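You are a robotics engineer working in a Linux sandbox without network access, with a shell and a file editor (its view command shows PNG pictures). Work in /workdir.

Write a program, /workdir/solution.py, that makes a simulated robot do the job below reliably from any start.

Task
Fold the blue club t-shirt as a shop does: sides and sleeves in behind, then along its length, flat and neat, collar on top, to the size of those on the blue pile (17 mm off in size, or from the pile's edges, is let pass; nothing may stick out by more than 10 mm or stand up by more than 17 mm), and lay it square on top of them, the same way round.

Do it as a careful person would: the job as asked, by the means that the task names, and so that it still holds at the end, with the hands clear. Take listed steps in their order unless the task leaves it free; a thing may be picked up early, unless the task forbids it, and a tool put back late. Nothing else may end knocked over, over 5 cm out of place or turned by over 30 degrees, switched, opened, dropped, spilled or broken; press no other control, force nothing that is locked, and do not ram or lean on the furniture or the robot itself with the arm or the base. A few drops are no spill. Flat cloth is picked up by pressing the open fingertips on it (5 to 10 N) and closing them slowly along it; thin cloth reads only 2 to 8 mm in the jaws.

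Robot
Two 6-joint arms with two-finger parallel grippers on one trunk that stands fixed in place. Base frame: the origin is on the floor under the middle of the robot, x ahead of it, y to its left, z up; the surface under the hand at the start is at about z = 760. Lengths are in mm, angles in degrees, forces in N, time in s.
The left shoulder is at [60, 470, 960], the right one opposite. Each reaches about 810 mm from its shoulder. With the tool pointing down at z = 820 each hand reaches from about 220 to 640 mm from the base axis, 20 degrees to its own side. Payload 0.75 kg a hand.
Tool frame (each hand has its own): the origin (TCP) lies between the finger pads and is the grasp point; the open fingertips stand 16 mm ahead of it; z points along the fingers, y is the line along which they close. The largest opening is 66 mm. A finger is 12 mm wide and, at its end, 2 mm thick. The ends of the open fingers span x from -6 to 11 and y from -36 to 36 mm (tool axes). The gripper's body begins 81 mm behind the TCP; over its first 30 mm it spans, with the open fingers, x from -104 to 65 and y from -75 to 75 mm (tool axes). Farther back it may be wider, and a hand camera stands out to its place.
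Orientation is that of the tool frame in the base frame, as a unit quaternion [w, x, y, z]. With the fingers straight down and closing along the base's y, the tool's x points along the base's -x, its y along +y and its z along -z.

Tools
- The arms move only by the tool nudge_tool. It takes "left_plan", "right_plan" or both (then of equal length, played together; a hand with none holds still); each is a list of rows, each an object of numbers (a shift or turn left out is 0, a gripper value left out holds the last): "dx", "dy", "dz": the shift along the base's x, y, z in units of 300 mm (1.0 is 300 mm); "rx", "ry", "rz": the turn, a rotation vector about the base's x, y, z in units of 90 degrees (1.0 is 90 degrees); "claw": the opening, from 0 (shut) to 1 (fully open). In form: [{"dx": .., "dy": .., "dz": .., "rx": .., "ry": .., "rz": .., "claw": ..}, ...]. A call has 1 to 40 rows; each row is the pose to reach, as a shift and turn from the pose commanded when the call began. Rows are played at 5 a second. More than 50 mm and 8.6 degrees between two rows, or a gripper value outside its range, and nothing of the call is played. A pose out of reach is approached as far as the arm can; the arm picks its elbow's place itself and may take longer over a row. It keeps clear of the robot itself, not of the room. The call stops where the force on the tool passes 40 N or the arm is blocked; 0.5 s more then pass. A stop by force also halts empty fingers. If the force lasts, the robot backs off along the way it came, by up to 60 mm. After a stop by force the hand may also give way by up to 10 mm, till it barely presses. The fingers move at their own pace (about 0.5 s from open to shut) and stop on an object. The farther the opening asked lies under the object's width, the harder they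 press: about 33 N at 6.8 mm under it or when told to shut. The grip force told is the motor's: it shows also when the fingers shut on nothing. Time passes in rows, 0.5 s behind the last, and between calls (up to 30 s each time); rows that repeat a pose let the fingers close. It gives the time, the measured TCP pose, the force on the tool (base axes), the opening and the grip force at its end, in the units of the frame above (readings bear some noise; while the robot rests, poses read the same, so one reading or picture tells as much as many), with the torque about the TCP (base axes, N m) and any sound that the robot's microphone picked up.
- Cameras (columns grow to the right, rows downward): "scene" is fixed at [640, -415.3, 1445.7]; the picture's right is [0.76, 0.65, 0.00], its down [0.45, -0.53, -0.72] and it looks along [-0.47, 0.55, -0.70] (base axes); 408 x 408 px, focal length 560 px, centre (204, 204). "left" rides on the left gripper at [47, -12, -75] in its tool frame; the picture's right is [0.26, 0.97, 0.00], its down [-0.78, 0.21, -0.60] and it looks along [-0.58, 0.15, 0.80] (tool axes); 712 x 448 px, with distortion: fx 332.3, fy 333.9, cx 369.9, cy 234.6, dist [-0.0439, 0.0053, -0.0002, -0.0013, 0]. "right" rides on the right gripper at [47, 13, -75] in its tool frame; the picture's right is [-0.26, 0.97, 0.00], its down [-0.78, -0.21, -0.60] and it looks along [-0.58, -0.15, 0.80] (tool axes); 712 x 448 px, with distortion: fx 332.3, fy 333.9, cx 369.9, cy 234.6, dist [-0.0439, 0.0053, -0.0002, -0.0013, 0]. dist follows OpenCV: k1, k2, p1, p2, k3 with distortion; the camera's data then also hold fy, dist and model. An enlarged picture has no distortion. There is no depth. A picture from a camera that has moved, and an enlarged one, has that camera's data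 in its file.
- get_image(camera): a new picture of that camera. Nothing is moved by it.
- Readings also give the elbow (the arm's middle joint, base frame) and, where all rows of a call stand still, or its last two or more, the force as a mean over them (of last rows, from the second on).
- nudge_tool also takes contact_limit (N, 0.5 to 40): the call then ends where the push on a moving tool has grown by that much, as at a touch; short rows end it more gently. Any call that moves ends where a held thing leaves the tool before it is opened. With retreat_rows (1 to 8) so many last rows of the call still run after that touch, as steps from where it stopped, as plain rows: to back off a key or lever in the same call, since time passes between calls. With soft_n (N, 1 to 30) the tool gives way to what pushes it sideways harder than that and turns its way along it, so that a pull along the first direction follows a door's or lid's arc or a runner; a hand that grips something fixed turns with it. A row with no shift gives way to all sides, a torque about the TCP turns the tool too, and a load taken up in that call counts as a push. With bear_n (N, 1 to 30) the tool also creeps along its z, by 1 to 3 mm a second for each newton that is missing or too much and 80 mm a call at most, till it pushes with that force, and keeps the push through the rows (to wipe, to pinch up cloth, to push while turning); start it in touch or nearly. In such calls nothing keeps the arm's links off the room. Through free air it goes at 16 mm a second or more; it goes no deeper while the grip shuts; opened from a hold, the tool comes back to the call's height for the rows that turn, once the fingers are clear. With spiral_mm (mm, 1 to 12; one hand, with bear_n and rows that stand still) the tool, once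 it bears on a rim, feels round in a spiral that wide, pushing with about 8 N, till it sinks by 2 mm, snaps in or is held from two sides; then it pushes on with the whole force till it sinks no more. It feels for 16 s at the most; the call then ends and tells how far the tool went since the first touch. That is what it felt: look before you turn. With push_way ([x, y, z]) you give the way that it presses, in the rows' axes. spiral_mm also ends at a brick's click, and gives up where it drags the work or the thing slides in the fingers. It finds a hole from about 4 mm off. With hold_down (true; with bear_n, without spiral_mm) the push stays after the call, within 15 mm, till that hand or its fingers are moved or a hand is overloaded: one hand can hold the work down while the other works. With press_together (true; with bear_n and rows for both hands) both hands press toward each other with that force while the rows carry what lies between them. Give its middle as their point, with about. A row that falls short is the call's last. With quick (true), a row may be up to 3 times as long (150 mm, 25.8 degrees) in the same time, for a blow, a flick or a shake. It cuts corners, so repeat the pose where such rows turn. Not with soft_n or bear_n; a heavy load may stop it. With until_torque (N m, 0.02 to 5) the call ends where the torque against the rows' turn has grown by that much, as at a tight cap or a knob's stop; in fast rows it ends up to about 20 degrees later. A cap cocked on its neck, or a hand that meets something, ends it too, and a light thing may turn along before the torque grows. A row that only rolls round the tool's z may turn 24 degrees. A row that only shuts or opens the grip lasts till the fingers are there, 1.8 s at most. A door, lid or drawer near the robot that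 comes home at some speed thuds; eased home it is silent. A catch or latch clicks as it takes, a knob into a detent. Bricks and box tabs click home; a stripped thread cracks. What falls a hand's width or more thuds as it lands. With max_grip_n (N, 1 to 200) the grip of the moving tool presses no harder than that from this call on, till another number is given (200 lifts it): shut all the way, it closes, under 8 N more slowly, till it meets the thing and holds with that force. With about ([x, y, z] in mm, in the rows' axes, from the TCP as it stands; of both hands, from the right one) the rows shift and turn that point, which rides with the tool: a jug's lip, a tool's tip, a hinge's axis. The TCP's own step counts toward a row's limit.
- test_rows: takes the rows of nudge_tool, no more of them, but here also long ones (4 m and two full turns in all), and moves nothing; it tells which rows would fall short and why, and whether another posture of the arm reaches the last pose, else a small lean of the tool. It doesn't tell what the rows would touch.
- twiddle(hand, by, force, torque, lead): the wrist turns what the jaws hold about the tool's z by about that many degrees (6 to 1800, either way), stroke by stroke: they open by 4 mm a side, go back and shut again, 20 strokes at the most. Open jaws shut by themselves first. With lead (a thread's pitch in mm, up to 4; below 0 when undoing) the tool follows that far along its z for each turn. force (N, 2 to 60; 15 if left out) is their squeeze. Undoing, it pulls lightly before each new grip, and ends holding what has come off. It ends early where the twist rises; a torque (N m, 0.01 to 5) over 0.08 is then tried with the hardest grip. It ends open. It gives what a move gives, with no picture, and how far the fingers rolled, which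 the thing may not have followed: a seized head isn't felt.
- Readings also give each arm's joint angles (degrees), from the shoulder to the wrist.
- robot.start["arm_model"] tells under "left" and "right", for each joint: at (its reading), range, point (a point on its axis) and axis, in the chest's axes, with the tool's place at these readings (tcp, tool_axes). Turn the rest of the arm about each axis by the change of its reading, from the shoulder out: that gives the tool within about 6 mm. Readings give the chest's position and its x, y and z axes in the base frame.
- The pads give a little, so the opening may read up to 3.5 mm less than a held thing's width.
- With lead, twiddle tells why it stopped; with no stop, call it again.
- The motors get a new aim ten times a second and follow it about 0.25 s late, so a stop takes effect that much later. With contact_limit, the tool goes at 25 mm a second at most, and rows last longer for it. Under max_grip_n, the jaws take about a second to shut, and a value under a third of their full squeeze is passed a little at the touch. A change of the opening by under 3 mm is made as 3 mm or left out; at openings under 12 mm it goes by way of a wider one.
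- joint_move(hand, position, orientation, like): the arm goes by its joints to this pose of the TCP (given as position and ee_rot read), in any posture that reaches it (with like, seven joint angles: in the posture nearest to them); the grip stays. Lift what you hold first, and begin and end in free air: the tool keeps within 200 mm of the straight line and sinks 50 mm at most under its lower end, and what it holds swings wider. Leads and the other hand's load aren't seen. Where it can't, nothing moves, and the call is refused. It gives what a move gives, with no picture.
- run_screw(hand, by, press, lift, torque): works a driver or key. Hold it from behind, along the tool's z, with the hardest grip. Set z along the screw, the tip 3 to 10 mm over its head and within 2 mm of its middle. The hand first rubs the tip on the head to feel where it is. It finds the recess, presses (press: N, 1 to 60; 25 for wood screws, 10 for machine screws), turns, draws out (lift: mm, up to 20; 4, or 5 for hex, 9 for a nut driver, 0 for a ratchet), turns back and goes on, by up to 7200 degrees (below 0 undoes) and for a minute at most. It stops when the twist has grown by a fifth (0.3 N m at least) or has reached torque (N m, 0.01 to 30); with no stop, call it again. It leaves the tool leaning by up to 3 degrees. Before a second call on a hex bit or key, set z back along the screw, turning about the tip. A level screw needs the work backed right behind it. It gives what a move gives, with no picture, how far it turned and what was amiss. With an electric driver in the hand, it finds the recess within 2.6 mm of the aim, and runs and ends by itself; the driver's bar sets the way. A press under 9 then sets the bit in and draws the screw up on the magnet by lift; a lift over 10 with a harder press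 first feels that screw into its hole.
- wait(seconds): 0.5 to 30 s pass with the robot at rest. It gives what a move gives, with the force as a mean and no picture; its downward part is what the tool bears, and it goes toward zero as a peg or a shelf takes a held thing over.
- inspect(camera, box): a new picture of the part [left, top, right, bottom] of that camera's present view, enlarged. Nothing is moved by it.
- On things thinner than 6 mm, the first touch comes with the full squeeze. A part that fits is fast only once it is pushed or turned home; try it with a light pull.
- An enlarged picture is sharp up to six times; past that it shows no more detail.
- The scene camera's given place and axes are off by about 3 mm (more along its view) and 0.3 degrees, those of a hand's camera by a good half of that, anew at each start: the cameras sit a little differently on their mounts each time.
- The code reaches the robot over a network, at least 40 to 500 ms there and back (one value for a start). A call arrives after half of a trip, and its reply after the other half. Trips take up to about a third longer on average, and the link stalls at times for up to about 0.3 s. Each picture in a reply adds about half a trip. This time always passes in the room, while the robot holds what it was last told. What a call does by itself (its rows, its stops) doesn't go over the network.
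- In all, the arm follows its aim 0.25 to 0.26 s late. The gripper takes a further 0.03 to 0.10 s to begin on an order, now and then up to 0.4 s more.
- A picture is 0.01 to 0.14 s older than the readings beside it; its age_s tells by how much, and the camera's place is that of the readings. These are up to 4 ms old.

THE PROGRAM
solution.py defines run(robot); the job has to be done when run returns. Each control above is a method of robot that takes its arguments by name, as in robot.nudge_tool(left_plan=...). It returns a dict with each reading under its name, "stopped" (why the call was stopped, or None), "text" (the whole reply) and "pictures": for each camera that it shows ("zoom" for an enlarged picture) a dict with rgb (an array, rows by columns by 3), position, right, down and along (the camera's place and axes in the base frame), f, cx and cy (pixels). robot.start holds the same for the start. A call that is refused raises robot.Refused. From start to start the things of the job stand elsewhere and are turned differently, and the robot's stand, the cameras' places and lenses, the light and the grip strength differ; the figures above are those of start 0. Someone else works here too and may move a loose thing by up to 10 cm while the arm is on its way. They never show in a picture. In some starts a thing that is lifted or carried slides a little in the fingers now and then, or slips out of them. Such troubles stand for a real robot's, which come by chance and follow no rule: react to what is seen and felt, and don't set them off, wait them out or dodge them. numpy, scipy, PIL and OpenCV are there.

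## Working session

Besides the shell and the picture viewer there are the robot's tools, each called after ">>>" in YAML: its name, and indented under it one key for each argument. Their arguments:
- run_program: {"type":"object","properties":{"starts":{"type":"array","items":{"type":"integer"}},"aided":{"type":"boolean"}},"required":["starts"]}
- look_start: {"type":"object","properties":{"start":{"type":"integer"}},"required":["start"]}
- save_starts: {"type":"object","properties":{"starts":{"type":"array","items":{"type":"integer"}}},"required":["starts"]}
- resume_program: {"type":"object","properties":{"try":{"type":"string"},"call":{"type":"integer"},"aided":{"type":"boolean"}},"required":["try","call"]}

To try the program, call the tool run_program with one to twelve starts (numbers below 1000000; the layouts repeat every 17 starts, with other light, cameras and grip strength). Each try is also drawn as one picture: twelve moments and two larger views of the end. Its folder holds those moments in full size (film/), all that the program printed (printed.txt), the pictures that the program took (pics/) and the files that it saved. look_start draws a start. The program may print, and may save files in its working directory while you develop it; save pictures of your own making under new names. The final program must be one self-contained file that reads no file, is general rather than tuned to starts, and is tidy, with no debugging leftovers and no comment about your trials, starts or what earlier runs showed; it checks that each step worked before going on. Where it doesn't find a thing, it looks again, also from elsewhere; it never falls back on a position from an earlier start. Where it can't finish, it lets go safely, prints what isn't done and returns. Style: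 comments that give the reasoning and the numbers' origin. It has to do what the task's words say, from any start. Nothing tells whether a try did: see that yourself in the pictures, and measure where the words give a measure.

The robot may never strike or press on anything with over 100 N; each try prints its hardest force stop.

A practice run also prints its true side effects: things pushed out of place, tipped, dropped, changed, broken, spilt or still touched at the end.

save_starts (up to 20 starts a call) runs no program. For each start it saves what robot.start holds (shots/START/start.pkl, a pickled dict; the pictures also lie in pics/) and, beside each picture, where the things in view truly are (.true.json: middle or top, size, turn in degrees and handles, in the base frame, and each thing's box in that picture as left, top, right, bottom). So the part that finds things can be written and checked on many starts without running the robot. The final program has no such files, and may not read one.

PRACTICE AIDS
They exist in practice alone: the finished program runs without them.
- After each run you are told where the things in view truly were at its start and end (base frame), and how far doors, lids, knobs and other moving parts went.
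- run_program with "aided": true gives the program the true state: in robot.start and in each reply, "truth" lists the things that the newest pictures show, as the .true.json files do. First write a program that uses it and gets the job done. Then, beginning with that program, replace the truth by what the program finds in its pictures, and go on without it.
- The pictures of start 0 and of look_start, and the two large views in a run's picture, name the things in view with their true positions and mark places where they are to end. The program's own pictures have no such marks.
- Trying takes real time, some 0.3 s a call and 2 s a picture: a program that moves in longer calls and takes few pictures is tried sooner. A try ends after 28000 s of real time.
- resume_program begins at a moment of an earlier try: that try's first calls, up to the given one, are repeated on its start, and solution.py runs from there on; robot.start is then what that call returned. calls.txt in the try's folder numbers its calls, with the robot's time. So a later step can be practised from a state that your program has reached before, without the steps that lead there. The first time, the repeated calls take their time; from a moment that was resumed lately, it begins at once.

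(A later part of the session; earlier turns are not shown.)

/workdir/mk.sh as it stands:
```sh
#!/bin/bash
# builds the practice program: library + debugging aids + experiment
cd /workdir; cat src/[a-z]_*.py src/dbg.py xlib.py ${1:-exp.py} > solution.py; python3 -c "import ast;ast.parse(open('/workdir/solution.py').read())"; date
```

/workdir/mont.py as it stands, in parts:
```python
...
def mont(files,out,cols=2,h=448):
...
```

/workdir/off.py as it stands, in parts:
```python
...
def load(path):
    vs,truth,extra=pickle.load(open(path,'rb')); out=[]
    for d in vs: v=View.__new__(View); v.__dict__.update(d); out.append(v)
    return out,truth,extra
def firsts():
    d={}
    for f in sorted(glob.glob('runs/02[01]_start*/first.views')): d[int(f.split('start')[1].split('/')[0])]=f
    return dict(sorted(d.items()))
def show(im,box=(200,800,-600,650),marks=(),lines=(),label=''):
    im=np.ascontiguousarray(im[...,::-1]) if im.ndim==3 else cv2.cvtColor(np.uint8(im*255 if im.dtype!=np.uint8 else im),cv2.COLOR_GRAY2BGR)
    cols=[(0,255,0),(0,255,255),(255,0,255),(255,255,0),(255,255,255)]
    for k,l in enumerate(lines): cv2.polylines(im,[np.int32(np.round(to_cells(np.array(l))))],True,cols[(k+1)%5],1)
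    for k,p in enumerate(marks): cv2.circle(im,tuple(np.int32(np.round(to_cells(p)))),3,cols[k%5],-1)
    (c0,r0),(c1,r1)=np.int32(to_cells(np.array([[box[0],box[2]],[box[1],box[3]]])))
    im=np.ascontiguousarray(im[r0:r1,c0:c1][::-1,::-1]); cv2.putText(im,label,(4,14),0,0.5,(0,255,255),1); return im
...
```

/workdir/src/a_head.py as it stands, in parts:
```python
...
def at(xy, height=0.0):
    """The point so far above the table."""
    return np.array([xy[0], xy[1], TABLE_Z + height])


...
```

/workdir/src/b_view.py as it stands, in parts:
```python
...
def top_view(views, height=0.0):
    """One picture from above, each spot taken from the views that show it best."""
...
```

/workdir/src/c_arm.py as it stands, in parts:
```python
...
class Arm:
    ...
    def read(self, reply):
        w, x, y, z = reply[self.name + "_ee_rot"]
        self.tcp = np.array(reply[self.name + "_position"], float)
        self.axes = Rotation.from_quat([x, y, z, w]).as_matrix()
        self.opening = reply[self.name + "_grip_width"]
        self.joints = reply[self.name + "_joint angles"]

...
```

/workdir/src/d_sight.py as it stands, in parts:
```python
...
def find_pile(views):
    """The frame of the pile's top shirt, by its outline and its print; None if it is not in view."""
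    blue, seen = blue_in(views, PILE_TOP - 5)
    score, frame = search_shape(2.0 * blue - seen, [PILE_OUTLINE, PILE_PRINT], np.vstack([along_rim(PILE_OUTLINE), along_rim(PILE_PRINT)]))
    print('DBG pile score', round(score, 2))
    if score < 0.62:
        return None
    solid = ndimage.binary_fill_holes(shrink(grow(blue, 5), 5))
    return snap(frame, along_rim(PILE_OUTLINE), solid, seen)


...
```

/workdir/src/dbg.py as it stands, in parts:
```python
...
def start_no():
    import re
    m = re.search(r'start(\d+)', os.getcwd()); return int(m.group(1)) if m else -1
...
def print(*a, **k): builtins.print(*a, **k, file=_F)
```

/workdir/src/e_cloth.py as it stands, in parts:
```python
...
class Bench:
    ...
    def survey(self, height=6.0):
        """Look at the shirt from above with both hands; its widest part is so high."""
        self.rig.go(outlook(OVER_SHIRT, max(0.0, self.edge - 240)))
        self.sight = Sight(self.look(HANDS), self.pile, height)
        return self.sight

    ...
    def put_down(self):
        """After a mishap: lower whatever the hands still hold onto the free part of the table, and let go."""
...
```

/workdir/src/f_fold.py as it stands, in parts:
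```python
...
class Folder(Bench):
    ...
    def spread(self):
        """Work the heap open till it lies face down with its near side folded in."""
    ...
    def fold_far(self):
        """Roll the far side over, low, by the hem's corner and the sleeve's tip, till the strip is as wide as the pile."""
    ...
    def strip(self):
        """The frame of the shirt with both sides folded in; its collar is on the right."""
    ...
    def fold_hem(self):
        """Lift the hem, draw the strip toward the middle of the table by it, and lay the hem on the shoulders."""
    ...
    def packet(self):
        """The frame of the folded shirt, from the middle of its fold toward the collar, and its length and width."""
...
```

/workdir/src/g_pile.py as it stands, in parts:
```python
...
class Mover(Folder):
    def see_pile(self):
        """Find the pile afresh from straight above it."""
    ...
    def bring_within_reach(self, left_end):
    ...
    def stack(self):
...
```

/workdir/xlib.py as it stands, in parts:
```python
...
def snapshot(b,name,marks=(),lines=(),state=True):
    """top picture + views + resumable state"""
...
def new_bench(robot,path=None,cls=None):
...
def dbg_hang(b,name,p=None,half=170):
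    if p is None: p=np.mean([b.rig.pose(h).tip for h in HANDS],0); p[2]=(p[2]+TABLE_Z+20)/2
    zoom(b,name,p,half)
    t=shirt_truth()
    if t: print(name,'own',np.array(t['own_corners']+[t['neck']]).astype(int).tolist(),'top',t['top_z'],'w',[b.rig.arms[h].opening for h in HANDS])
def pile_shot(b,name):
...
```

```bash
cd /workdir && cat src/dbg.py xlib.py exp.py fake.py t12.py off.py mont.py; ls runs | tail -40
```

```text
import pickle, time, os
np.set_printoptions(precision=1, suppress=True, linewidth=160)
_LOG = dict(n=0, t0=time.time(), truth=None, clock=0)
class Spy:
    def __init__(s, robot):
        s._r = robot; s.start = robot.start; s.Refused = robot.Refused; s.calls = 0
        _LOG['truth'] = robot.start.get('truth')
    def __getattr__(s, name):
        fn = getattr(s._r, name)
        def call(**kw):
            t = time.time(); r = fn(**kw); s.calls += 1; _LOG['calls'] = _LOG.get('calls', 0) + 1
            if r.get('truth'): _LOG['truth'] = r['truth'] + [t for t in _LOG['truth'] or [] if t['name'] not in [u['name'] for u in r['truth']]]
            if 'left_position' in r:
                _LOG['clock'] = r['clock']
                hs = [h for h in HANDS if h + '_plan' in kw] or HANDS
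                extra = [l for l in r['text'].split('\n') if not l.startswith(('left_', 'right_', 'chest', 'clock', 'left joints', 'right joints'))]
                opts = {k: v for k, v in kw.items() if not k.endswith('_plan')}
                print(f"   #{_LOG['calls']} t={r['clock']} real={time.time()-t:.0f} n={len(kw.get(hs[0]+'_plan', []))} {opts or ''}",
                      *[f"{h[0]}:{r[h+'_position']} w={r[h+'_grip_width']} F={r[h+'_ft_force']}" for h in hs], ' | '.join(extra)[:260])
            return r
        return call
def shirt_truth():
    for t in _LOG['truth'] or []:
        if t['name'].startswith('blue'): return t
def save_state(name, obj):
    pickle.dump((obj, _LOG.get('calls', 0)), open(name + '.pkl', 'wb'))
def save_top(name, views, marks=(), height=0.0):
    im, _ = top_view(views, height)
    im = np.ascontiguousarray(im[..., ::-1])
    for k, p in enumerate(marks):
        c = tuple(np.int32(np.round(to_cells(p))))
        cv2.circle(im, c, 3, [(0,255,0),(0,255,255),(255,0,255),(255,255,0),(255,255,255)][k % 5], -1)
    im = np.ascontiguousarray(im[::-1, ::-1])
    for y in range(-700, 700, 100): cv2.putText(im, str(y), (int(999 - (y + 810) / CELL) - 12, 515), 0, 0.35, (255, 255, 255), 1)
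    for x in range(200, 900, 100): cv2.putText(im, str(x), (200, int(519 - (x - 150) / CELL) + 4), 0, 0.35, (255, 255, 255), 1)
    cv2.imwrite(name + '.png', im[40:, 195:930])

def dump_rig(rig, name='state', **extra):
    d = dict(sum=rig.map.sum, weight=rig.map.weight, model=_LOG['model'], calls=_LOG.get('calls', 0), extra=extra,
             arms={h: dict(a.__dict__, aim=a.aim.__dict__) for h, a in rig.arms.items()})
    pickle.dump(d, open(name + '.pkl', 'wb')); print('state', name, 'after call', d['calls'])
def new_rig(robot, path=None):
    robot = Spy(robot)
    if path is None:
        _LOG['model'] = {k: robot.start[k] for k in ('arm_model', 'chest position')}
        return Rig(robot)
    d = pickle.load(open(path, 'rb'))
    _LOG['model'] = d['model']; _LOG['calls'] = d['calls']
    st = dict(robot.start)
    if 'left_position' not in st: st = dict(robot.wait(seconds=0.5))
    st.update(d['model']); robot.start = st
    rig = Rig(robot)
    rig.map = TableMap.__new__(TableMap); rig.map.sum, rig.map.weight = d['sum'], d['weight']
    for h, a in d['arms'].items():
        if isinstance(a, dict): rig.arms[h].__dict__.update(a); rig.arms[h].aim = Pose(**a['aim'])
        else: rig.arms[h].sightings, rig.arms[h].moves, rig.arms[h].aim = a[0], a[1], Pose(*a[2])
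    rig.extra = d['extra']
    return rig
def dump_views(name, views, **extra):
    pickle.dump(([v.__dict__ for v in views], _LOG['truth'], extra), open(name + '.views', 'wb'))
def start_no():
    import re
    m = re.search(r'start(\d+)', os.getcwd()); return int(m.group(1)) if m else -1
import builtins
_F = open('log.txt', 'a', buffering=1) if os.path.basename(os.getcwd()) != 'workdir' else None
def print(*a, **k): builtins.print(*a, **k, file=_F)
def pile_truth():
    T=sorted([t for t in _LOG['truth'] or [] if t['name'].startswith('folded')],key=lambda t:-t['centre'][2])
    return [(np.array(t['centre'][:2]),t['yaw']+90,t['tilt'],t['centre'][2]) for t in T]
def snapshot(b,name,marks=(),lines=(),state=True):
    """top picture + views + resumable state"""
    s=b.sight; t=shirt_truth()
    tm=(t['own_corners']+[t['neck']]) if t else []
    if t: print(name,'truth',np.array(tm).tolist(),'top',t['top_z'],'open',t['lies_open'])
    im,_=top_view(s.views,6); im=np.ascontiguousarray(im[...,::-1])
    for c in cv2.findContours(s.cloth.astype(np.uint8),cv2.RETR_EXTERNAL,cv2.CHAIN_APPROX_SIMPLE)[0]: cv2.polylines(im,[c],True,(0,255,255),1)
    for l in lines: cv2.polylines(im,[np.int32(np.round(to_cells(np.array(l))))],True,(255,0,255),1)
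    for k,p in enumerate(tm): cv2.circle(im,tuple(np.int32(np.round(to_cells(np.array(p))))),3,[(0,255,0),(0,255,255),(255,0,255),(255,255,0),(255,255,255)][k%5],-1)
    for p in marks: cv2.drawMarker(im,tuple(np.int32(np.round(to_cells(np.array(p))))),(0,0,255),cv2.MARKER_CROSS,9,2)
    r0=int((b.edge-70-150)/CELL); im=np.ascontiguousarray(im[r0:r0+400,110:760][::-1,::-1])
    cv2.putText(im,f"{start_no()} {name} e={b.edge:.0f} t={_LOG['clock']:.0f}",(4,392),0,0.6,(0,255,255),1)
    cv2.imwrite(name+'.png',im)
    dump_views(name,s.views,edge=b.edge,pile=(b.pile.origin,b.pile.angle))
    if state:
        rig=b.rig
        d=dict(sum=rig.map.sum,weight=rig.map.weight,model=_LOG['model'],calls=_LOG.get('calls',0),edge=b.edge,pile=(b.pile.origin,b.pile.angle),views=[v.__dict__ for v in s.views],truth=_LOG['truth'],
               arms={h:dict(a.__dict__,aim=a.aim.__dict__,pile=None) for h,a in rig.arms.items()})
        pickle.dump(d,open(name+'.pkl','wb')); print('state',name,'after call',d['calls'])
def new_bench(robot,path=None,cls=None):
    robot=Spy(robot); cls=cls or Bench
    if path is None:
        _LOG['model']={k:robot.start[k] for k in ('arm_model','chest position')}
        return cls(robot)
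    d=pickle.load(open(path,'rb')); _LOG['model']=d['model']; _LOG['calls']=d['calls']; _LOG['truth']=d['truth']
    st=dict(robot.start)
    if 'left_position' not in st: st=dict(robot.wait(seconds=0.5))
    st.update(d['model']); robot.start=st
    b=cls.__new__(cls); b.rig=rig=Rig(robot); b.edge=d['edge']
    rig.map=TableMap.__new__(TableMap); rig.map.sum,rig.map.weight=d['sum'],d['weight']
    for h,a in d['arms'].items(): rig.arms[h].__dict__.update(a); rig.arms[h].aim=Pose(**a['aim'])
    b.set_pile(Frame(*d['pile'])); V=[]
    for x in d['views']: v=View.__new__(View); v.__dict__.update(x); V.append(v)
    b.sight=Sight(V,b.pile)
    return b
def zoom(b,name,p,half=230):
    v=View(b.rig.robot.start['pictures']['scene'],'scene') if 'scene' in b.rig.robot.start.get('pictures',{}) else View(b.rig.robot.get_image(camera='scene')['pictures']['scene'],'scene')
    c=v.project(np.array(p,float)); r=half*560/norm(np.array(p)-v.place)
    c=np.clip(c,r,408-r) if r<204 else np.array([204,204]); r=min(r,204)
    im=b.rig.robot.inspect(camera='scene',box=[int(c[0]-r),int(c[1]-r),int(c[0]+r),int(c[1]+r)])['pictures']['zoom']['rgb']
    im=np.ascontiguousarray(np.asarray(im)[...,::-1]); cv2.putText(im,f"{start_no()} {name}",(4,im.shape[0]-8),0,0.8,(0,255,255),2); cv2.imwrite('z_'+name+'.png',im)
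def dbg_hang(b,name,p=None,half=170):
    if p is None: p=np.mean([b.rig.pose(h).tip for h in HANDS],0); p[2]=(p[2]+TABLE_Z+20)/2
    zoom(b,name,p,half)
    t=shirt_truth()
    if t: print(name,'own',np.array(t['own_corners']+[t['neck']]).astype(int).tolist(),'top',t['top_z'],'w',[b.rig.arms[h].opening for h in HANDS])
def pile_shot(b,name):
    b.rig.go({'right':outlook(OVER_PILE)['right']})
    V=[]
    for off,f in (((-20,0),0),((10,30),-60),((60,-60),60)):
        b.rig.go({'left':Pose(at(b.pile.origin+off,330),tool_axes(f,-10),JAWS)}); V+=b.look(['left'])
    dump_views(name,V,edge=b.edge,pile=(b.pile.origin,b.pile.angle))
    t=shirt_truth(); p,a,_,_=pile_truth()[0]; F=Frame(p,a)
    print(name,'pile',pile_truth(),'seen',pose_of(b.pile)); print(name,'corners',F.local(np.array(t['corners'])).round().tolist(),'neck',F.local(np.array(t['neck'])),'top',t['top_z'],t)
def flip_test(b,opening,dg):
    s=b.sight; fr=b.last_strip
    # packet frame: origin at the fold end
    mid=np.array([fr.origin[0],s.points[:,1].mean()]); ax=fr.axes
    c=s.points.mean(0); loc=Frame(c,fr.angle); L=loc.local(s.points)
    lo,hi=np.percentile(L[:,0],[0.3,99.7]); nl,nh=np.percentile(L[np.abs(L[:,0])<60,1],[0.5,99.5])
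    print('DBG packet',hi-lo,nh-nl,'ends y',loc((lo,0)),loc((hi,0)))
    P=Frame(loc((lo,(nl+nh)/2)),fr.angle); top=hi-lo
    b.take(lambda sight:{h:b.stance(h,P((top-dg,n)),P.angle+90,90) for h,n in zip(HANDS,(-66,66))},opening,1.5)
    hold=Hold(b,P); n=hold.n+(-3,3); r=top-dg
    hold.move((P,hold.d-3,n,45),(P,r*0.7,n,125),(P,r*0.35,n,180),(P,15,n,225),step=20,stay=1); dbg_hang(b,'lift')
    Q=Frame((max(b.edge+20,320),-20),180); M=Frame((P.origin+Q.origin)/2,-135)
    hold.move((M,0,n,235),(Q,0,n,225),step=22,stay=3); dbg_hang(b,'hang')
    end=(Q,-(r-3),n,22)
    hold.move((Q,0,n,r+8),(Q,-0.35*r,n,0.88*r),(Q,-0.7*r,n,0.58*r),(Q,-0.92*r,n,50),end,step=18); dbg_hang(b,'down',at(Q((-110,0)),20))
    hold.release(*end,opening=opening); b.survey(); snapshot(b,'flipped',state=False); dbg_hang(b,'flipped',at(Q((-110,0)),20))
def run(robot):
    b=new_bench(robot,cls=Mover); k=start_no()
    b.low=np.array((7,11)) if k%2 else np.array((14,20)); b.hem_bite=36 if k%4<2 else 46
    try:
        b.spread()
        dbg_hang(b,'near',at((470,-180),10),240)
        b.fold_far(); snapshot(b,'strip'); dbg_hang(b,'strip',at((430,-180),10),240)
        b.last_strip=b.strip(b.sight)
        b.fold_hem(); snapshot(b,'packet'); dbg_hang(b,'packet',at((430,-80),20))
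        flip_test(b,58 if k%3 else 46,46)
    except Trouble as e:
        print('TROUBLE',e); b.put_down(); b.survey(); snapshot(b,'trouble')
# offline: a perfect robot, to check paths
exec(open('off.py').read())
exec(open('src/dbg.py').read().split('import builtins')[0]); exec(open('xlib.py').read())
class Fake:
    Refused=Exception
        d=pickle.load(open(path,'rb')); s.st={'clock':0,'text':'','stopped':None}
        for h in HANDS:
            a=d['arms'][h]; s.put(h,a['tcp'],a['axes'],66)
        s.start=dict(s.st); s.rows=0
    def put(s,h,p,ax,w):
        x,y,z,q=Rotation.from_matrix(ax).as_quat(); s.st.update({h+'_position':np.round(p,1).tolist(),h+'_ee_rot':[q,x,y,z],h+'_grip_width':w,h+'_joint angles':[0]*7,h+'_ft_force':0})
    def nudge_tool(s,**k):
        worst={}; T={}
        for h in HANDS:
            if h+'_plan' in k:
                a=B.rig.arms[h]; T[h]=[]
                for r in k[h+'_plan']:
                    p=a.aim.tip+300*np.array([r['dx'],r['dy'],r['dz']]); ax=rot(np.array([r['rx'],r['ry'],r['rz']])*np.pi/2)@a.aim.axes
                    T[h].append((p+ax@TIP,ax)); worst[h]=min(worst.get(h,99),round(float(a.spare(p+ax@TIP,ax[None])[0]),1))
                w=r.get('claw'); s.put(h,p,ax,s.st[h+'_grip_width'] if w is None else max(w*66,3))
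        g=min(gaps(l[0],l[1][None],r[0],r[1][None])[0,0] for l,r in zip(T['left'],T['right'])) if len(T)==2 else 999
        n=len(T[h]); s.st['clock']+=0.2*n+0.7
        s.st['text']='spare %s gap %d '%(worst,g)+' '.join('%s f%d l%d'%(h[0],Pose(*T[h][-1]).facing(),np.degrees(np.arccos(min(1,-T[h][-1][1][2,2])))) for h in T)
        return dict(s.st)
def fake(path):
    global B,PLAY,dbg_hang,snapshot
    PLAY=PLAY*0; dbg_hang=snapshot=lambda *a,**k:None
    B=b=new_bench(Fake(path),path,Mover)
    for a in b.rig.arms.values(): a.sightings=[]; a.offset=a.rest=np.zeros(6); a.strain=np.zeros(3); a.aim=Pose(a.tcp,a.axes)
    b.rig.look=lambda h:None; Sight.agrees=lambda *a:True
    b.survey=lambda *a:b.rig.go(outlook(OVER_SHIRT,max(0.0,b.edge-240)))
    b.low=(10,10); b.hem_bite=36; b.stub=58; b.bite=52
    return b
exec(open('fake.py').read())
b=fake('runs/025_start1/strip.pkl'); t=time.time()
b.fold_hem(); print('cpu',time.time()-t)
b.packet=lambda:(Frame((420,40),-90),226,184); b.set_pile(Frame((480,150),0)); b.stack(); print('cpu',time.time()-t)
b=fake('runs/025_start8/near2.pkl'); b.turn_over()
# offline helpers
import pickle,sys,glob,time,os
exec(''.join(open(f).read() for f in sorted(glob.glob('src/[a-z]_*.py'))))
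from mont import mont
np.set_printoptions(precision=1,suppress=True,linewidth=170)
def load(path):
    vs,truth,extra=pickle.load(open(path,'rb')); out=[]
    for d in vs: v=View.__new__(View); v.__dict__.update(d); out.append(v)
    return out,truth,extra
def firsts():
    d={}
    for f in sorted(glob.glob('runs/02[01]_start*/first.views')): d[int(f.split('start')[1].split('/')[0])]=f
    return dict(sorted(d.items()))
def show(im,box=(200,800,-600,650),marks=(),lines=(),label=''):
    im=np.ascontiguousarray(im[...,::-1]) if im.ndim==3 else cv2.cvtColor(np.uint8(im*255 if im.dtype!=np.uint8 else im),cv2.COLOR_GRAY2BGR)
    cols=[(0,255,0),(0,255,255),(255,0,255),(255,255,0),(255,255,255)]
    for k,l in enumerate(lines): cv2.polylines(im,[np.int32(np.round(to_cells(np.array(l))))],True,cols[(k+1)%5],1)
    for k,p in enumerate(marks): cv2.circle(im,tuple(np.int32(np.round(to_cells(p)))),3,cols[k%5],-1)
    (c0,r0),(c1,r1)=np.int32(to_cells(np.array([[box[0],box[2]],[box[1],box[3]]])))
    im=np.ascontiguousarray(im[r0:r1,c0:c1][::-1,::-1]); cv2.putText(im,label,(4,14),0,0.5,(0,255,255),1); return im
class Plot:
    """points are (d, n): d up, n to the right"""
    def __init__(s,d=(-30,450),n=(-270,270),k=2):
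        s.d,s.n,s.k=d,n,k; s.im=np.full((int((d[1]-d[0])*k),int((n[1]-n[0])*k),3),255,np.uint8); s.c=0
        for v in range(-600,601,20):
            cv2.line(s.im,s.p((v,n[0])),s.p((v,n[1])),(225,225,225) if v%100 else (160,160,160)); cv2.line(s.im,s.p((d[0],v)),s.p((d[1],v)),(225,225,225) if v%100 else (160,160,160))
            if v%100==0: cv2.putText(s.im,str(v),s.p((v,n[0])),0,0.4,(0,0,0)); cv2.putText(s.im,str(v),s.p((d[0]+2,v)),0,0.4,(0,0,0))
    def p(s,q): return (int((q[1]-s.n[0])*s.k),int((s.d[1]-q[0])*s.k))
    def line(s,P,col=None,w=1):
        if col is None: s.c+=1; col=[(255,0,0),(0,160,0),(0,0,255),(200,0,200),(0,160,200),(200,160,0),(90,90,90)][s.c%7]
        cv2.polylines(s.im,[np.int32([s.p(q) for q in P])],True,col,w,cv2.LINE_AA)
    def dots(s,P,col=(120,120,120)):
        for q in P: cv2.circle(s.im,s.p(q),1,col,-1)
def rim(mask): return from_cells(max(cv2.findContours(mask.astype(np.uint8),cv2.RETR_EXTERNAL,cv2.CHAIN_APPROX_NONE)[0],key=len)[:,0])
def corners(T):
    t=[t for t in T if t['name'].startswith('blue')][0]; return np.array(t['own_corners']+[t['neck']])[:,:2]
import sys,cv2,numpy as np,os
def mont(files,out,cols=2,h=448):
    ims=[]
    for f in files:
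        i=cv2.imread(f) if isinstance(f,str) else f
        i=cv2.resize(i,(int(i.shape[1]*h/i.shape[0]),h),interpolation=cv2.INTER_AREA if i.shape[0]>h else cv2.INTER_LINEAR)
        if isinstance(f,str): cv2.putText(i,os.path.basename(f)[:-4],(4,16),0,0.5,(0,255,255),1)
        ims.append(i)
    w=max(i.shape[1] for i in ims)
    ims=[np.pad(i,((0,0),(0,w-i.shape[1]),(0,0))) for i in ims]
    while len(ims)%cols: ims.append(ims[0]*0)
    cv2.imwrite(out,np.vstack([np.hstack(ims[k:k+cols]) for k in range(0,len(ims),cols)]))
if __name__=='__main__':
    mont(sys.argv[3:],'v/m.png',int(sys.argv[1]),int(sys.argv[2]))
023_start16
023_start3
023_start5
023_start7
023_start8
023_start9
024_start0
024_start1
024_start12
024_start13
024_start14
024_start15
024_start16
024_start3
024_start5
024_start7
024_start8
024_start9
025_start0
025_start1
025_start12
025_start13
025_start14
025_start15
025_start16
025_start2
025_start3
025_start5
025_start7
025_start8
026_start0
026_start1
026_start2
026_start3
026_start4
026_start5
027_start0
027_start1
027_start2
027_start3
```

```bash
cd /workdir && grep -H "state strip\|DBG strip" runs/025_start*/log.txt | cut -c1-220; python3 mont.py 3 330 runs/025_start*/strip.png
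```

```text
runs/025_start1/log.txt:state strip after call 77
runs/025_start14/log.txt:state strip after call 157
runs/025_start16/log.txt:state strip after call 133
runs/025_start2/log.txt:state strip after call 157
runs/025_start3/log.txt:state strip after call 133
runs/025_start8/log.txt:state strip after call 133
```

View /workdir/v/m.png

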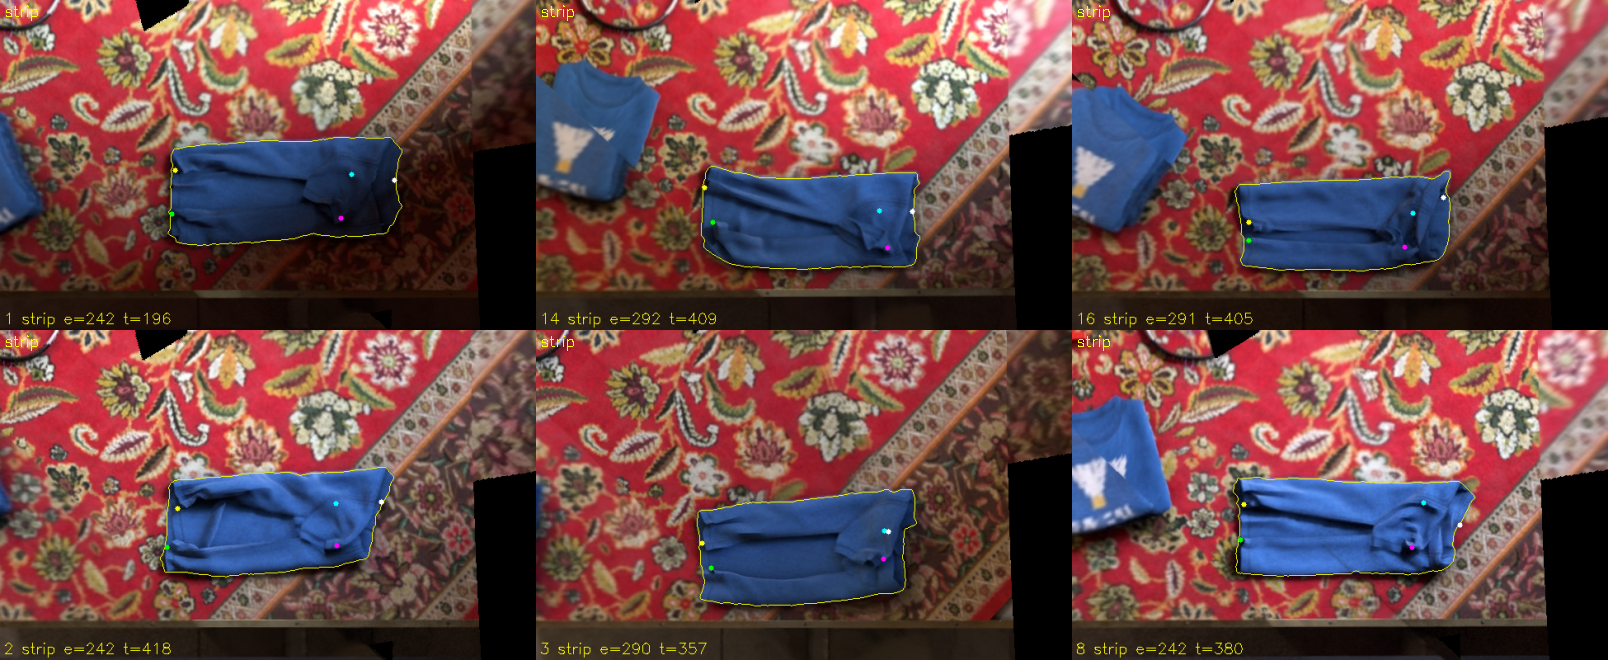

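```bash
cd /workdir && cat > exp.py <<'EOF'
RESUME={1:'/workdir/runs/025_start1/strip.pkl'}
def run(robot):
    k=start_no(); resumed=robot.start.get('clock',0)>5 or 'clock' not in robot.start
    b=new_bench(robot,RESUME[k] if resumed else None,Mover)
    b.low=(10,10); b.hem_bite=36; b.stub=58; b.bite=52; b.patience=330
    try:
        if not resumed:
            b.spread()
            dbg_hang(b,'near',at((470,-180),10),240)
            b.fold_far(); snapshot(b,'strip'); dbg_hang(b,'strip',at((430,-180),10),240)
        b.fold_hem(); snapshot(b,'packet'); dbg_hang(b,'packet',at((430,-80),20))
        b.packet()
        home=b.pile
        b.see_pile(); b.bring_within_reach(b.sight.points[:,1].max()); b.survey(18.0); snapshot(b,'ready')
        b.stack(); pile_shot(b,'stacked'); dbg_hang(b,'stacked',at(b.pile.origin,50))
    except Trouble as e:
        print('TROUBLE',e); b.put_down(); b.survey(); snapshot(b,'trouble')
EOF
./mk.sh; cat > t13.py <<'EOF'
exec(open('off.py').read())
for k,f in firsts().items():
    V,T,e=load(f)
    P=sorted([t for t in T if t['name'].startswith('folded')],key=lambda t:-t['centre'][2])
    fr=find_pile(V[-4:])
    print(k,len(V),None if fr is None else (fr.origin,round(fr.angle)),P[0]['centre'] if P else None, P[0]['yaw']+90 if P else None)
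EOF
python3 t13.py
```

```text
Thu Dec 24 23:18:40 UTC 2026
DBG pile score 0.85
0 7 (array([568.2, 215.2]), 0) [572.0, 216.0, 791.0] 1.0
DBG pile score 0.8
1 7 (array([441.7, 361.2]), 29) [445.0, 362.0, 791.0] 29.0
DBG pile score 0.73
2 7 (array([499.4, 414.7]), 25) None None
DBG pile score 0.71
3 7 (array([432.7, 396.2]), 1) [452.0, 416.0, 791.0] -2.0
DBG pile score 0.75
4 7 (array([464.9, 292. ]), 332) None None
DBG pile score 0.61
5 7 None None None
DBG pile score 0.75
6 7 (array([423.4, 359.4]), -2) [427.0, 360.0, 791.0] -2.0
DBG pile score 0.77
7 7 (array([474., 196.]), 346) [476.0, 192.0, 791.0] -13.0
DBG pile score 0.81
8 7 (array([513.9, 263.8]), 17) None None
DBG pile score 0.74
9 7 (array([471.2, 309.7]), 336) [474.0, 309.0, 791.0] -24.0
DBG pile score 0.72
10 7 (array([500.8, 252.5]), 354) None None
DBG pile score 0.73
11 7 (array([480. , 356.9]), 14) None None
DBG pile score 0.75
12 7 (array([482.5, 259.6]), 19) [488.0, 257.0, 791.0] 18.0
DBG pile score 0.78
13 7 (array([586.3, 357. ]), 26) [594.0, 359.0, 791.0] 26.0
DBG pile score 0.72
14 7 (array([572. , 222.4]), 344) [577.0, 222.0, 791.0] -17.0
DBG pile score 0.72
15 7 (array([559.4, 255.3]), 354) [566.0, 253.0, 791.0] -5.0
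DBG pile score 0.76
16 7 (array([524.9, 239.2]), 333) [532.0, 238.0, 791.0] -26.0
```

```bash
cd /workdir && sed -i 's/if score < 0.62:/if score < 0.55:/' src/d_sight.py && ./mk.sh
```

```text
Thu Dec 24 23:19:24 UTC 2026
```

>>> resume_program:
  try: "025_start1"
  call: 77
  aided: true

```text
start 1: the program ran to its end; ended at 314 s after 60 calls; force stops 0; side effects: club pile was pushed out of place; picture: runs/028_start1/film.png
truly, at the start (base frame, mm): blue club t-shirt middle [395.0, 77.0, 782.0], its own corners (two of the hem, then the upper outer ends) [[450.0, 80.0, 763.0], [389.0, 73.0, 762.0], [389.0, 147.0, 761.0], [392.0, -46.0, 761.0]], the middle of its top edge [340.0, 62.0, 762.0], 22% lying open; folded club t-shirt middle [445.0, 362.0, 791.0], turned -61.0 degrees; folded club t-shirt middle [451.0, 366.0, 770.0], turned -64.0 degrees
truly, at the end (base frame, mm): blue club t-shirt middle [468.0, 206.0, 815.0], its own corners (two of the hem, then the upper outer ends) [[535.0, 198.0, 824.0], [525.0, 122.0, 818.0], [527.0, 235.0, 810.0], [475.0, 162.0, 815.0]], the middle of its top edge [482.0, 176.0, 834.0], 25% lying open; folded club t-shirt middle [479.0, 189.0, 791.0], turned -107.0 degrees; folded club t-shirt middle [488.0, 195.0, 770.0], turned -106.0 degrees
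```

```bash
cd /workdir && ls runs/028_start1; grep -v "^   #" runs/028_start1/log.txt | cut -c1-330; python3 mont.py 4 400 runs/028_start1/z_{hemup,packet,lift,hang,down,open,stacked}.png runs/028_start1/packet.png
```

```text
calls.txt
film
film.png
log.txt
packet.pkl
packet.png
packet.views
pics
printed.txt
ready.pkl
ready.png
ready.views
solution.py
trouble.pkl
trouble.png
trouble.views
z_down.png
z_hang.png
z_hemup.png
z_lift.png
z_open.png
z_packet.png
DBG strip [413.1  17.7] 273 widths [174, 182, 181, 182, 176] hem [9.0, 1.0, -3.0] collar [-13.5, -13.5, -2.0]
DBG pinch {'left': (array([ 0.9, -0.6,  5.8]), 2.6, -177, 32), 'right': (array([3.2, 4.1, 6.2]), 2.9, 3, 20)}
DBG hem hold [ 5.7 13.1] [-67.1  71.4] laid [401.2 237.4]
hemup own [[378, 148, 954], [456, 133, 950], [362, -86, 784], [445, -107, 775], [431, -195, 762]] top 963.0 w [2.4, 2.9]
DBG lowered {'left': (array([ 0. , -0.2, -0.1]), 2.2, 174, 44), 'right': (array([ 1.5, -3.2,  3.1]), 2.9, 4, 0)}
packet truth [[398.0, -125.0, 781.0], [478.0, -139.0, 776.0], [365.0, -98.0, 773.0], [450.0, -110.0, 773.0], [431.0, -195.0, 762.0]] top 805.0 open 0.3
state packet after call 94
packet own [[398, -125, 781], [478, -139, 776], [365, -98, 773], [450, -110, 773], [431, -195, 762]] top 805.0 w [64.3, 64.8]
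DBG packet [415.9 -64. ] -88 width 182 fold [104.5 103.5 103.5 104.  104.5 104.5 105.  107.  106.  106.  105.  104.  102.5] collar [133.  137.5 145.  139.5 140.  140.  124.5 129.  141.5 143.  145.  147.  152. ]
DBG pile score 0.71
DBG pile [443.9 361.8  29.6] [(array([445., 362.]), 29.0, 0, 791.0), (array([451., 366.]), 26.0, 0, 770.0)]
DBG pushed 270.0 180.0 -43.199999999999996 [469.1 183.6 -13.6]
DBG pile score 0.69
DBG pile [476.8 190.1 -15.8] [(array([479., 189.]), -17.0, 0, 791.0), (array([488., 195.]), -16.0, 0, 770.0)]
ready truth [[398.0, -125.0, 781.0], [478.0, -139.0, 776.0], [365.0, -98.0, 773.0], [450.0, -110.0, 773.0], [431.0, -195.0, 762.0]] top 805.0 open 0.3
state ready after call 111
DBG packet [415.5 -61.8] -88 width 182 fold [104.  103.  101.5 102.  104.  104.  104.5 104.5 105.  104.  107.  104.5 103. ] collar [136.5 140.5 143.5 142.  142.  142.5 142.5 143.  143.5 129.5 130.5 135.  141.5]
DBG pinch {'left': (array([ 7.7, -4.3,  9.6]), 7.4, -28, 44), 'right': (array([-0.9,  9.9,  5.2]), 6.1, 172, 8)}
DBG flip hold [193.9 179.5] [-59.4  66.4] length 247.4230769230769 free 164.69273801122904
DBG close 2.719997400973739 [353.2 -17.4 944.7] [482.9 -13.6 944.7]
DBG close -10.71548248911256 [352.4  10.3 991.7] [482.1  14.1 991.7]
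lift own [[395, 18, 981], [471, 17, 977], [366, 27, 945], [452, 31, 943], [431, -31, 983]] top 1003.0 w [6.7, 5.1]
hang own [[362, 245, 973], [339, 171, 981], [385, 275, 939], [347, 195, 931], [301, 236, 958]] top 999.0 w [6.2, 5.0]
DBG lowered {'left': (array([ 0.4, -3.6, -3.8]), 6.4, -135, 8), 'right': (array([-4.2,  1.9, -6.9]), 5.0, 65, 44)}
down own [[528, 201, 819], [495, 123, 827], [527, 235, 806], [475, 161, 812], [473, 180, 836]] top 856.0 w [6.4, 5.0]
open own [[532, 200, 827], [510, 117, 828], [527, 235, 809], [475, 164, 815], [467, 182, 842]] top 855.0 w [52.2, 52.5]
TROUBLE a move has failed: the right arm fell short
trouble truth [[535.0, 198.0, 824.0], [525.0, 122.0, 818.0], [527.0, 235.0, 810.0], [475.0, 162.0, 815.0], [482.0, 176.0, 834.0]] top 866.0 open 0.25
state trouble after call 137[ WARN:0@0.049] global loadsave.cpp:275 findDecoder imread_('runs/028_start1/z_stacked.png'): can't open/read file: check file path/integrity
Traceback (most recent call last):
  File "/workdir/mont.py", line 14, in <module>
    mont(sys.argv[3:],'v/m.png',int(sys.argv[1]),int(sys.argv[2]))
    ~~~~^^^^^^^^^^^^^^^^^^^^^^^^^^^^^^^^^^^^^^^^^^^^^^^^^^^^^^^^^^
  File "/workdir/mont.py", line 6, in mont
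    i=cv2.resize(i,(int(i.shape[1]*h/i.shape[0]),h),interpolation=cv2.INTER_AREA if i.shape[0]>h else cv2.INTER_LINEAR)
                        ^^^^^^^
AttributeError: 'NoneType' object has no attribute 'shape'
```

View /workdir/v/m.png

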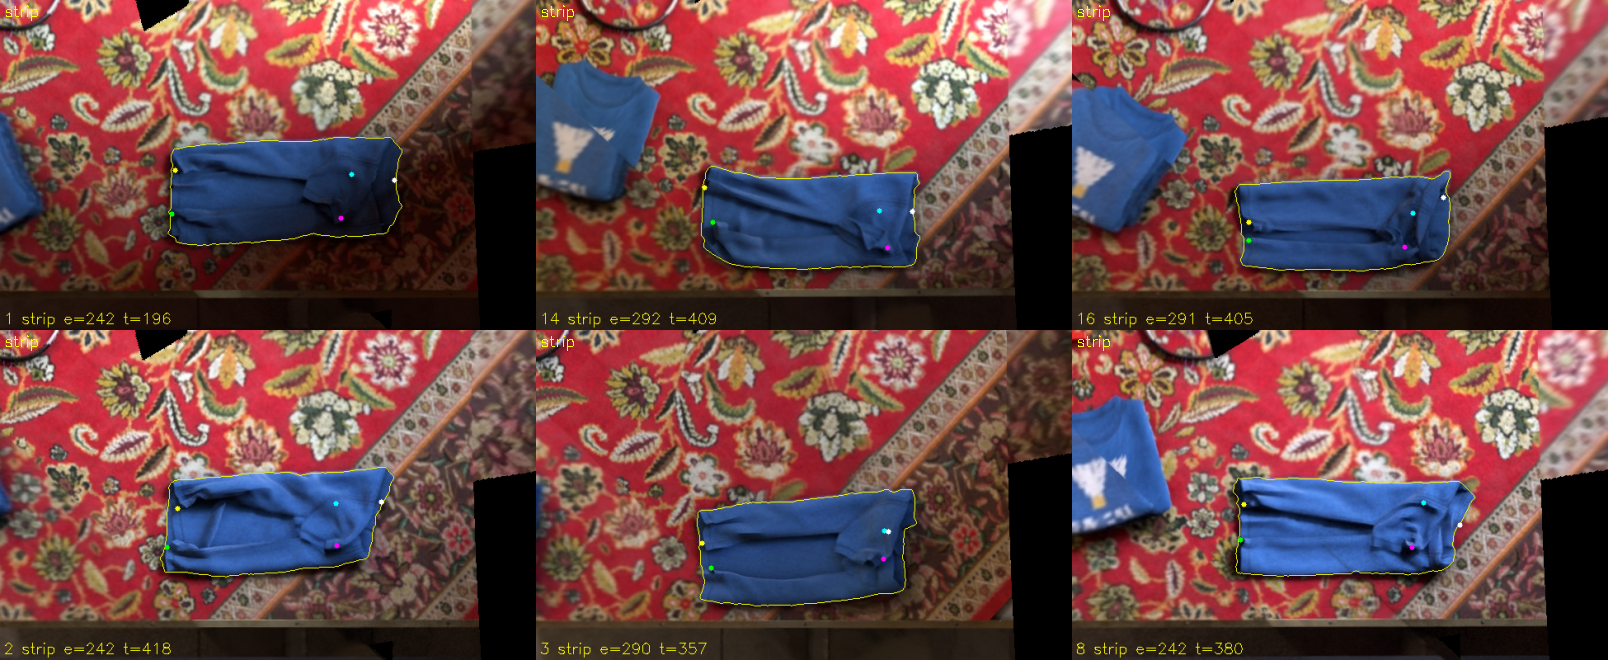

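```bash
cd /workdir && python3 mont.py 3 520 runs/028_start1/z_{hemup,packet,lift,hang,down,open}.png; grep "^   #" runs/028_start1/log.txt | tail -14 | cut -c1-420
```

```text
   #112 t=276.2 real=3 n=12  l:[340.6, -134.0, 840.0] w=64.3 F=[-3.6, 14.5, 2.9] r:[485.5, -144.6, 851.2] w=64.8 F=[-11.0, -8.0, -0.6] 
   #115 t=279.5 real=3 n=2  l:[340.0, -136.9, 795.8] w=52.5 F=[-4.5, 14.8, 4.5] r:[484.0, -141.9, 803.3] w=52.2 F=[1.0, 0.1, 2.8] 
   #116 t=280.5 real=5 n=2  l:[342.1, -142.2, 793.7] w=52.5 F=[-4.9, 15.8, 2.6] r:[481.8, -134.8, 792.6] w=52.2 F=[-4.3, -4.3, 1.6] 
   #117 t=282.1 real=10 n=2  l:[344.0, -147.0, 781.6] w=51.8 F=[-5.1, 14.6, 7.1] r:[483.7, -133.3, 784.6] w=51.5 F=[-12.3, -8.5, 11.3] 
   #118 t=287.7 real=41 n=1  l:[350.9, -145.7, 782.0] w=7.4 F=[2.1, -8.3, 3.5] r:[484.6, -128.2, 783.8] w=6.1 F=[-0.8, 0.9, 6.6] 
   #119 t=292.2 real=30 n=18  l:[341.0, 16.1, 987.7] w=6.7 F=[2.7, -10.9, -3.5] r:[473.3, 15.6, 991.2] w=5.1 F=[8.3, 9.5, 0.5] 
   #122 t=297.9 real=33 n=21  l:[371.3, 280.7, 1003.4] w=6.2 F=[-9.0, 2.3, -2.7] r:[331.3, 159.4, 988.4] w=5.0 F=[2.8, 5.5, 1.0] 
   #125 t=302.5 real=36 n=16  l:[531.4, 233.2, 843.7] w=6.2 F=[-13.1, 5.4, 0.8] r:[492.5, 110.5, 836.5] w=5.0 F=[-2.2, -1.5, 6.8] 
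   #126 t=303.6 real=20 n=2  l:[535.8, 233.8, 838.3] w=6.4 F=[-15.3, 4.2, 3.6] r:[492.3, 108.3, 834.1] w=5.0 F=[10.2, 13.2, 1.7] 
   #129 t=305.2 real=32 n=1  l:[538.5, 236.1, 834.8] w=52.2 F=[3.2, -1.7, 1.1] r:[503.2, 98.5, 832.2] w=52.5 F=[9.2, 9.6, 0.3] 
   #132 t=306.9 real=38 n=6  l:[555.9, 228.5, 861.7] w=52.2 F=[-21.4, 8.0, 9.6] r:[523.2, 91.3, 834.1] w=52.5 F=[-12.2, -11.5, 3.5] left hand out of reach, approached as far as the arm can: row 2 (row 2: joint 2 at its end (1 is at the shoulder); short by 12.0 mm and 0.0 degrees)
   #133 t=307.9 real=27 n=1  l:[556.2, 228.4, 853.5] w=40.2 F=[-3.8, 1.3, 5.6] r:[524.3, 92.4, 835.5] w=39.5 F=[-2.6, -1.4, 2.5] 
   #134 t=309.2 real=20 n=3  l:[554.1, 229.0, 923.6] w=40.2 F=[19.5, -6.9, 0.9] r:[526.7, 93.0, 912.3] w=39.5 F=[-0.1, 1.7, -4.9] 
   #135 t=313.0 real=22 n=15  l:[371.8, 169.7, 1169.6] w=65.9 F=[-5.9, 6.0, -7.2] r:[344.1, -391.2, 1226.5] w=64.5 F=[0.6, 1.0, -3.7] 
```

View /workdir/v/m.png

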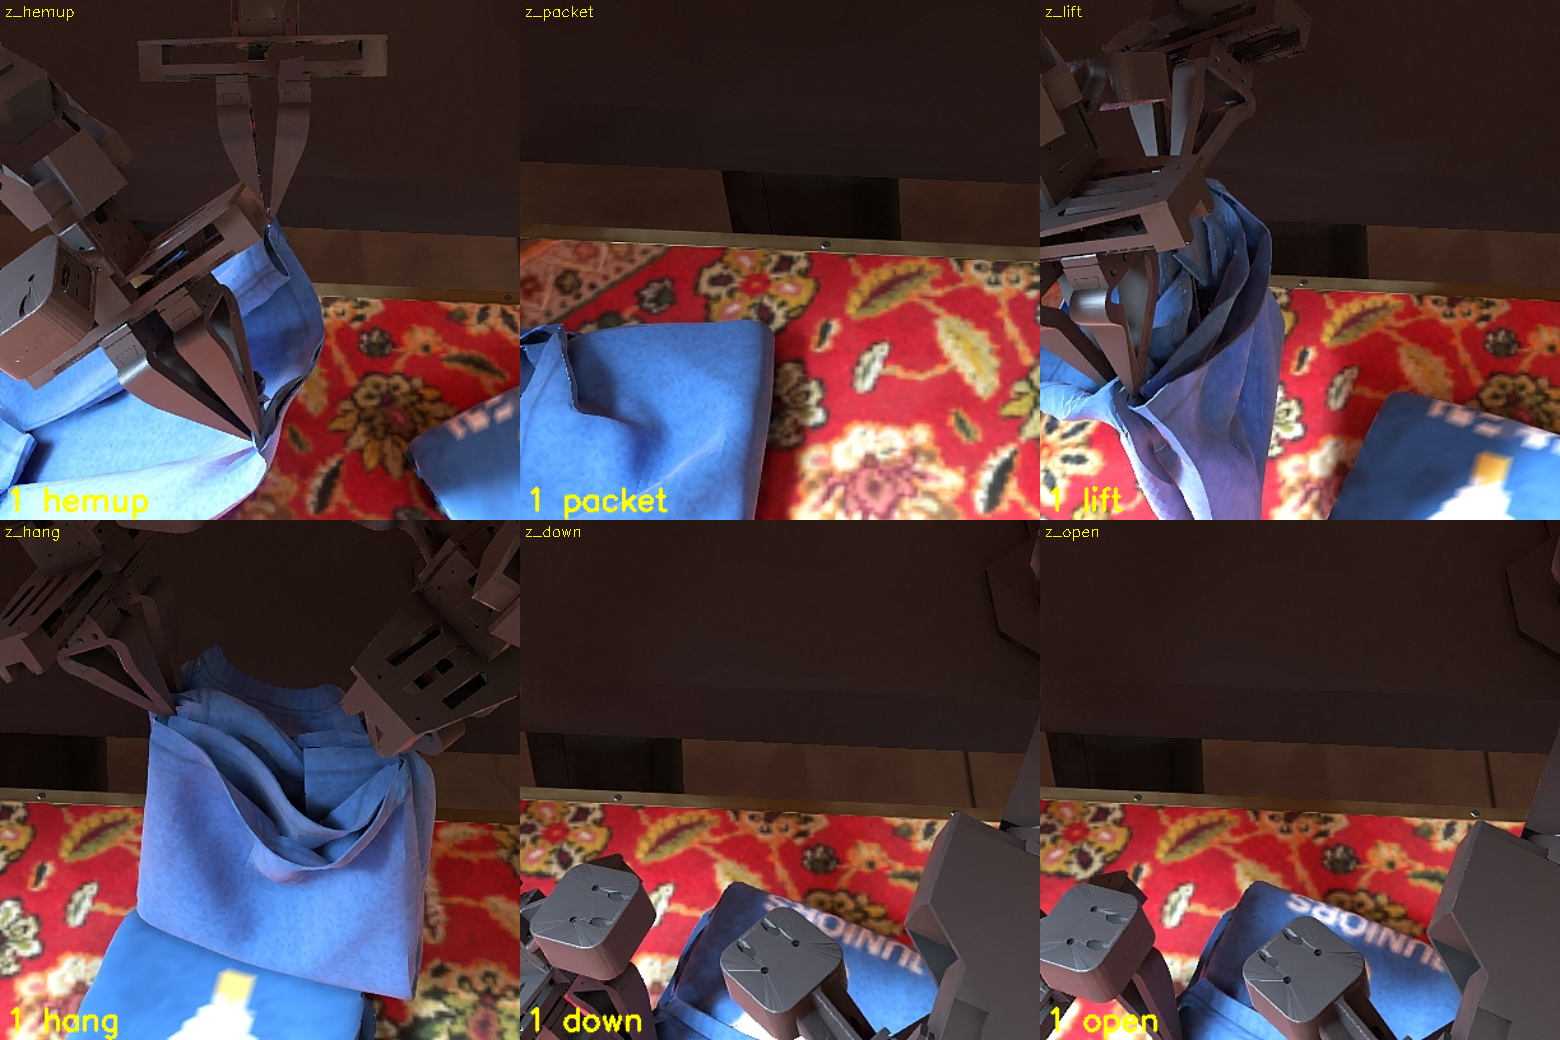

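View /workdir/runs/028_start1/film.png

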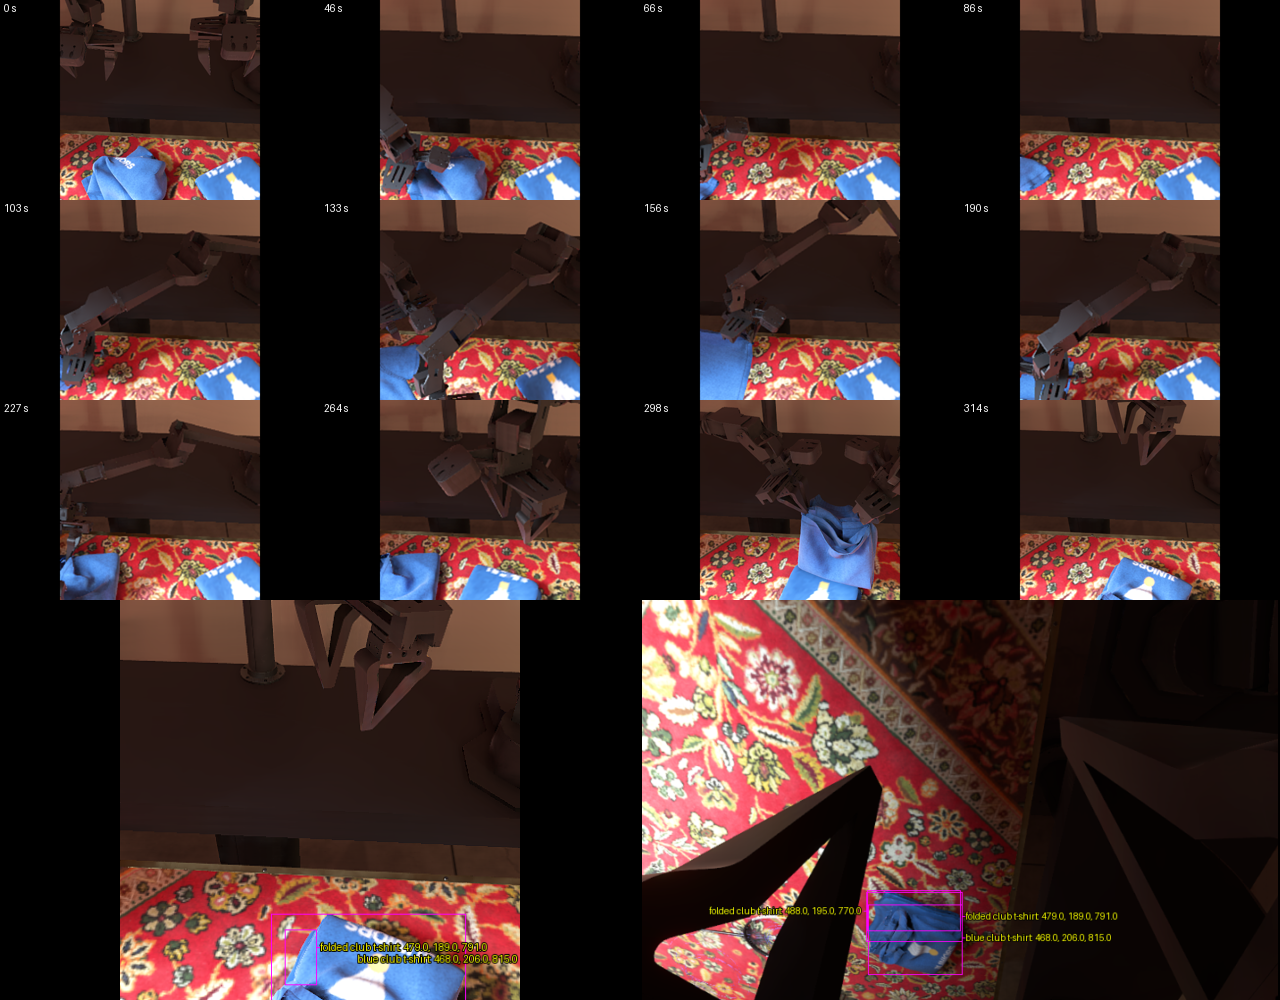

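```bash
cd /workdir && ls runs/028_start1/pics | tail -8; python3 - <<'EOF'
exec(open('off.py').read())
V,T,e=load('runs/028_start1/trouble.views')
im,_=top_view(V,55)
a=show(im,(330,640,40,350)); 
V,T,e=load('runs/028_start1/ready.views')
im,_=top_view(V,20)
b=show(im,(270,580,-230,80))
mont([a,b],'v/m.png',2,700)
EOF
```

```text
156_scene.json
156_scene.png
157_zoom.json
157_zoom.png
162_left.json
162_left.png
163_right.json
163_right.png
```

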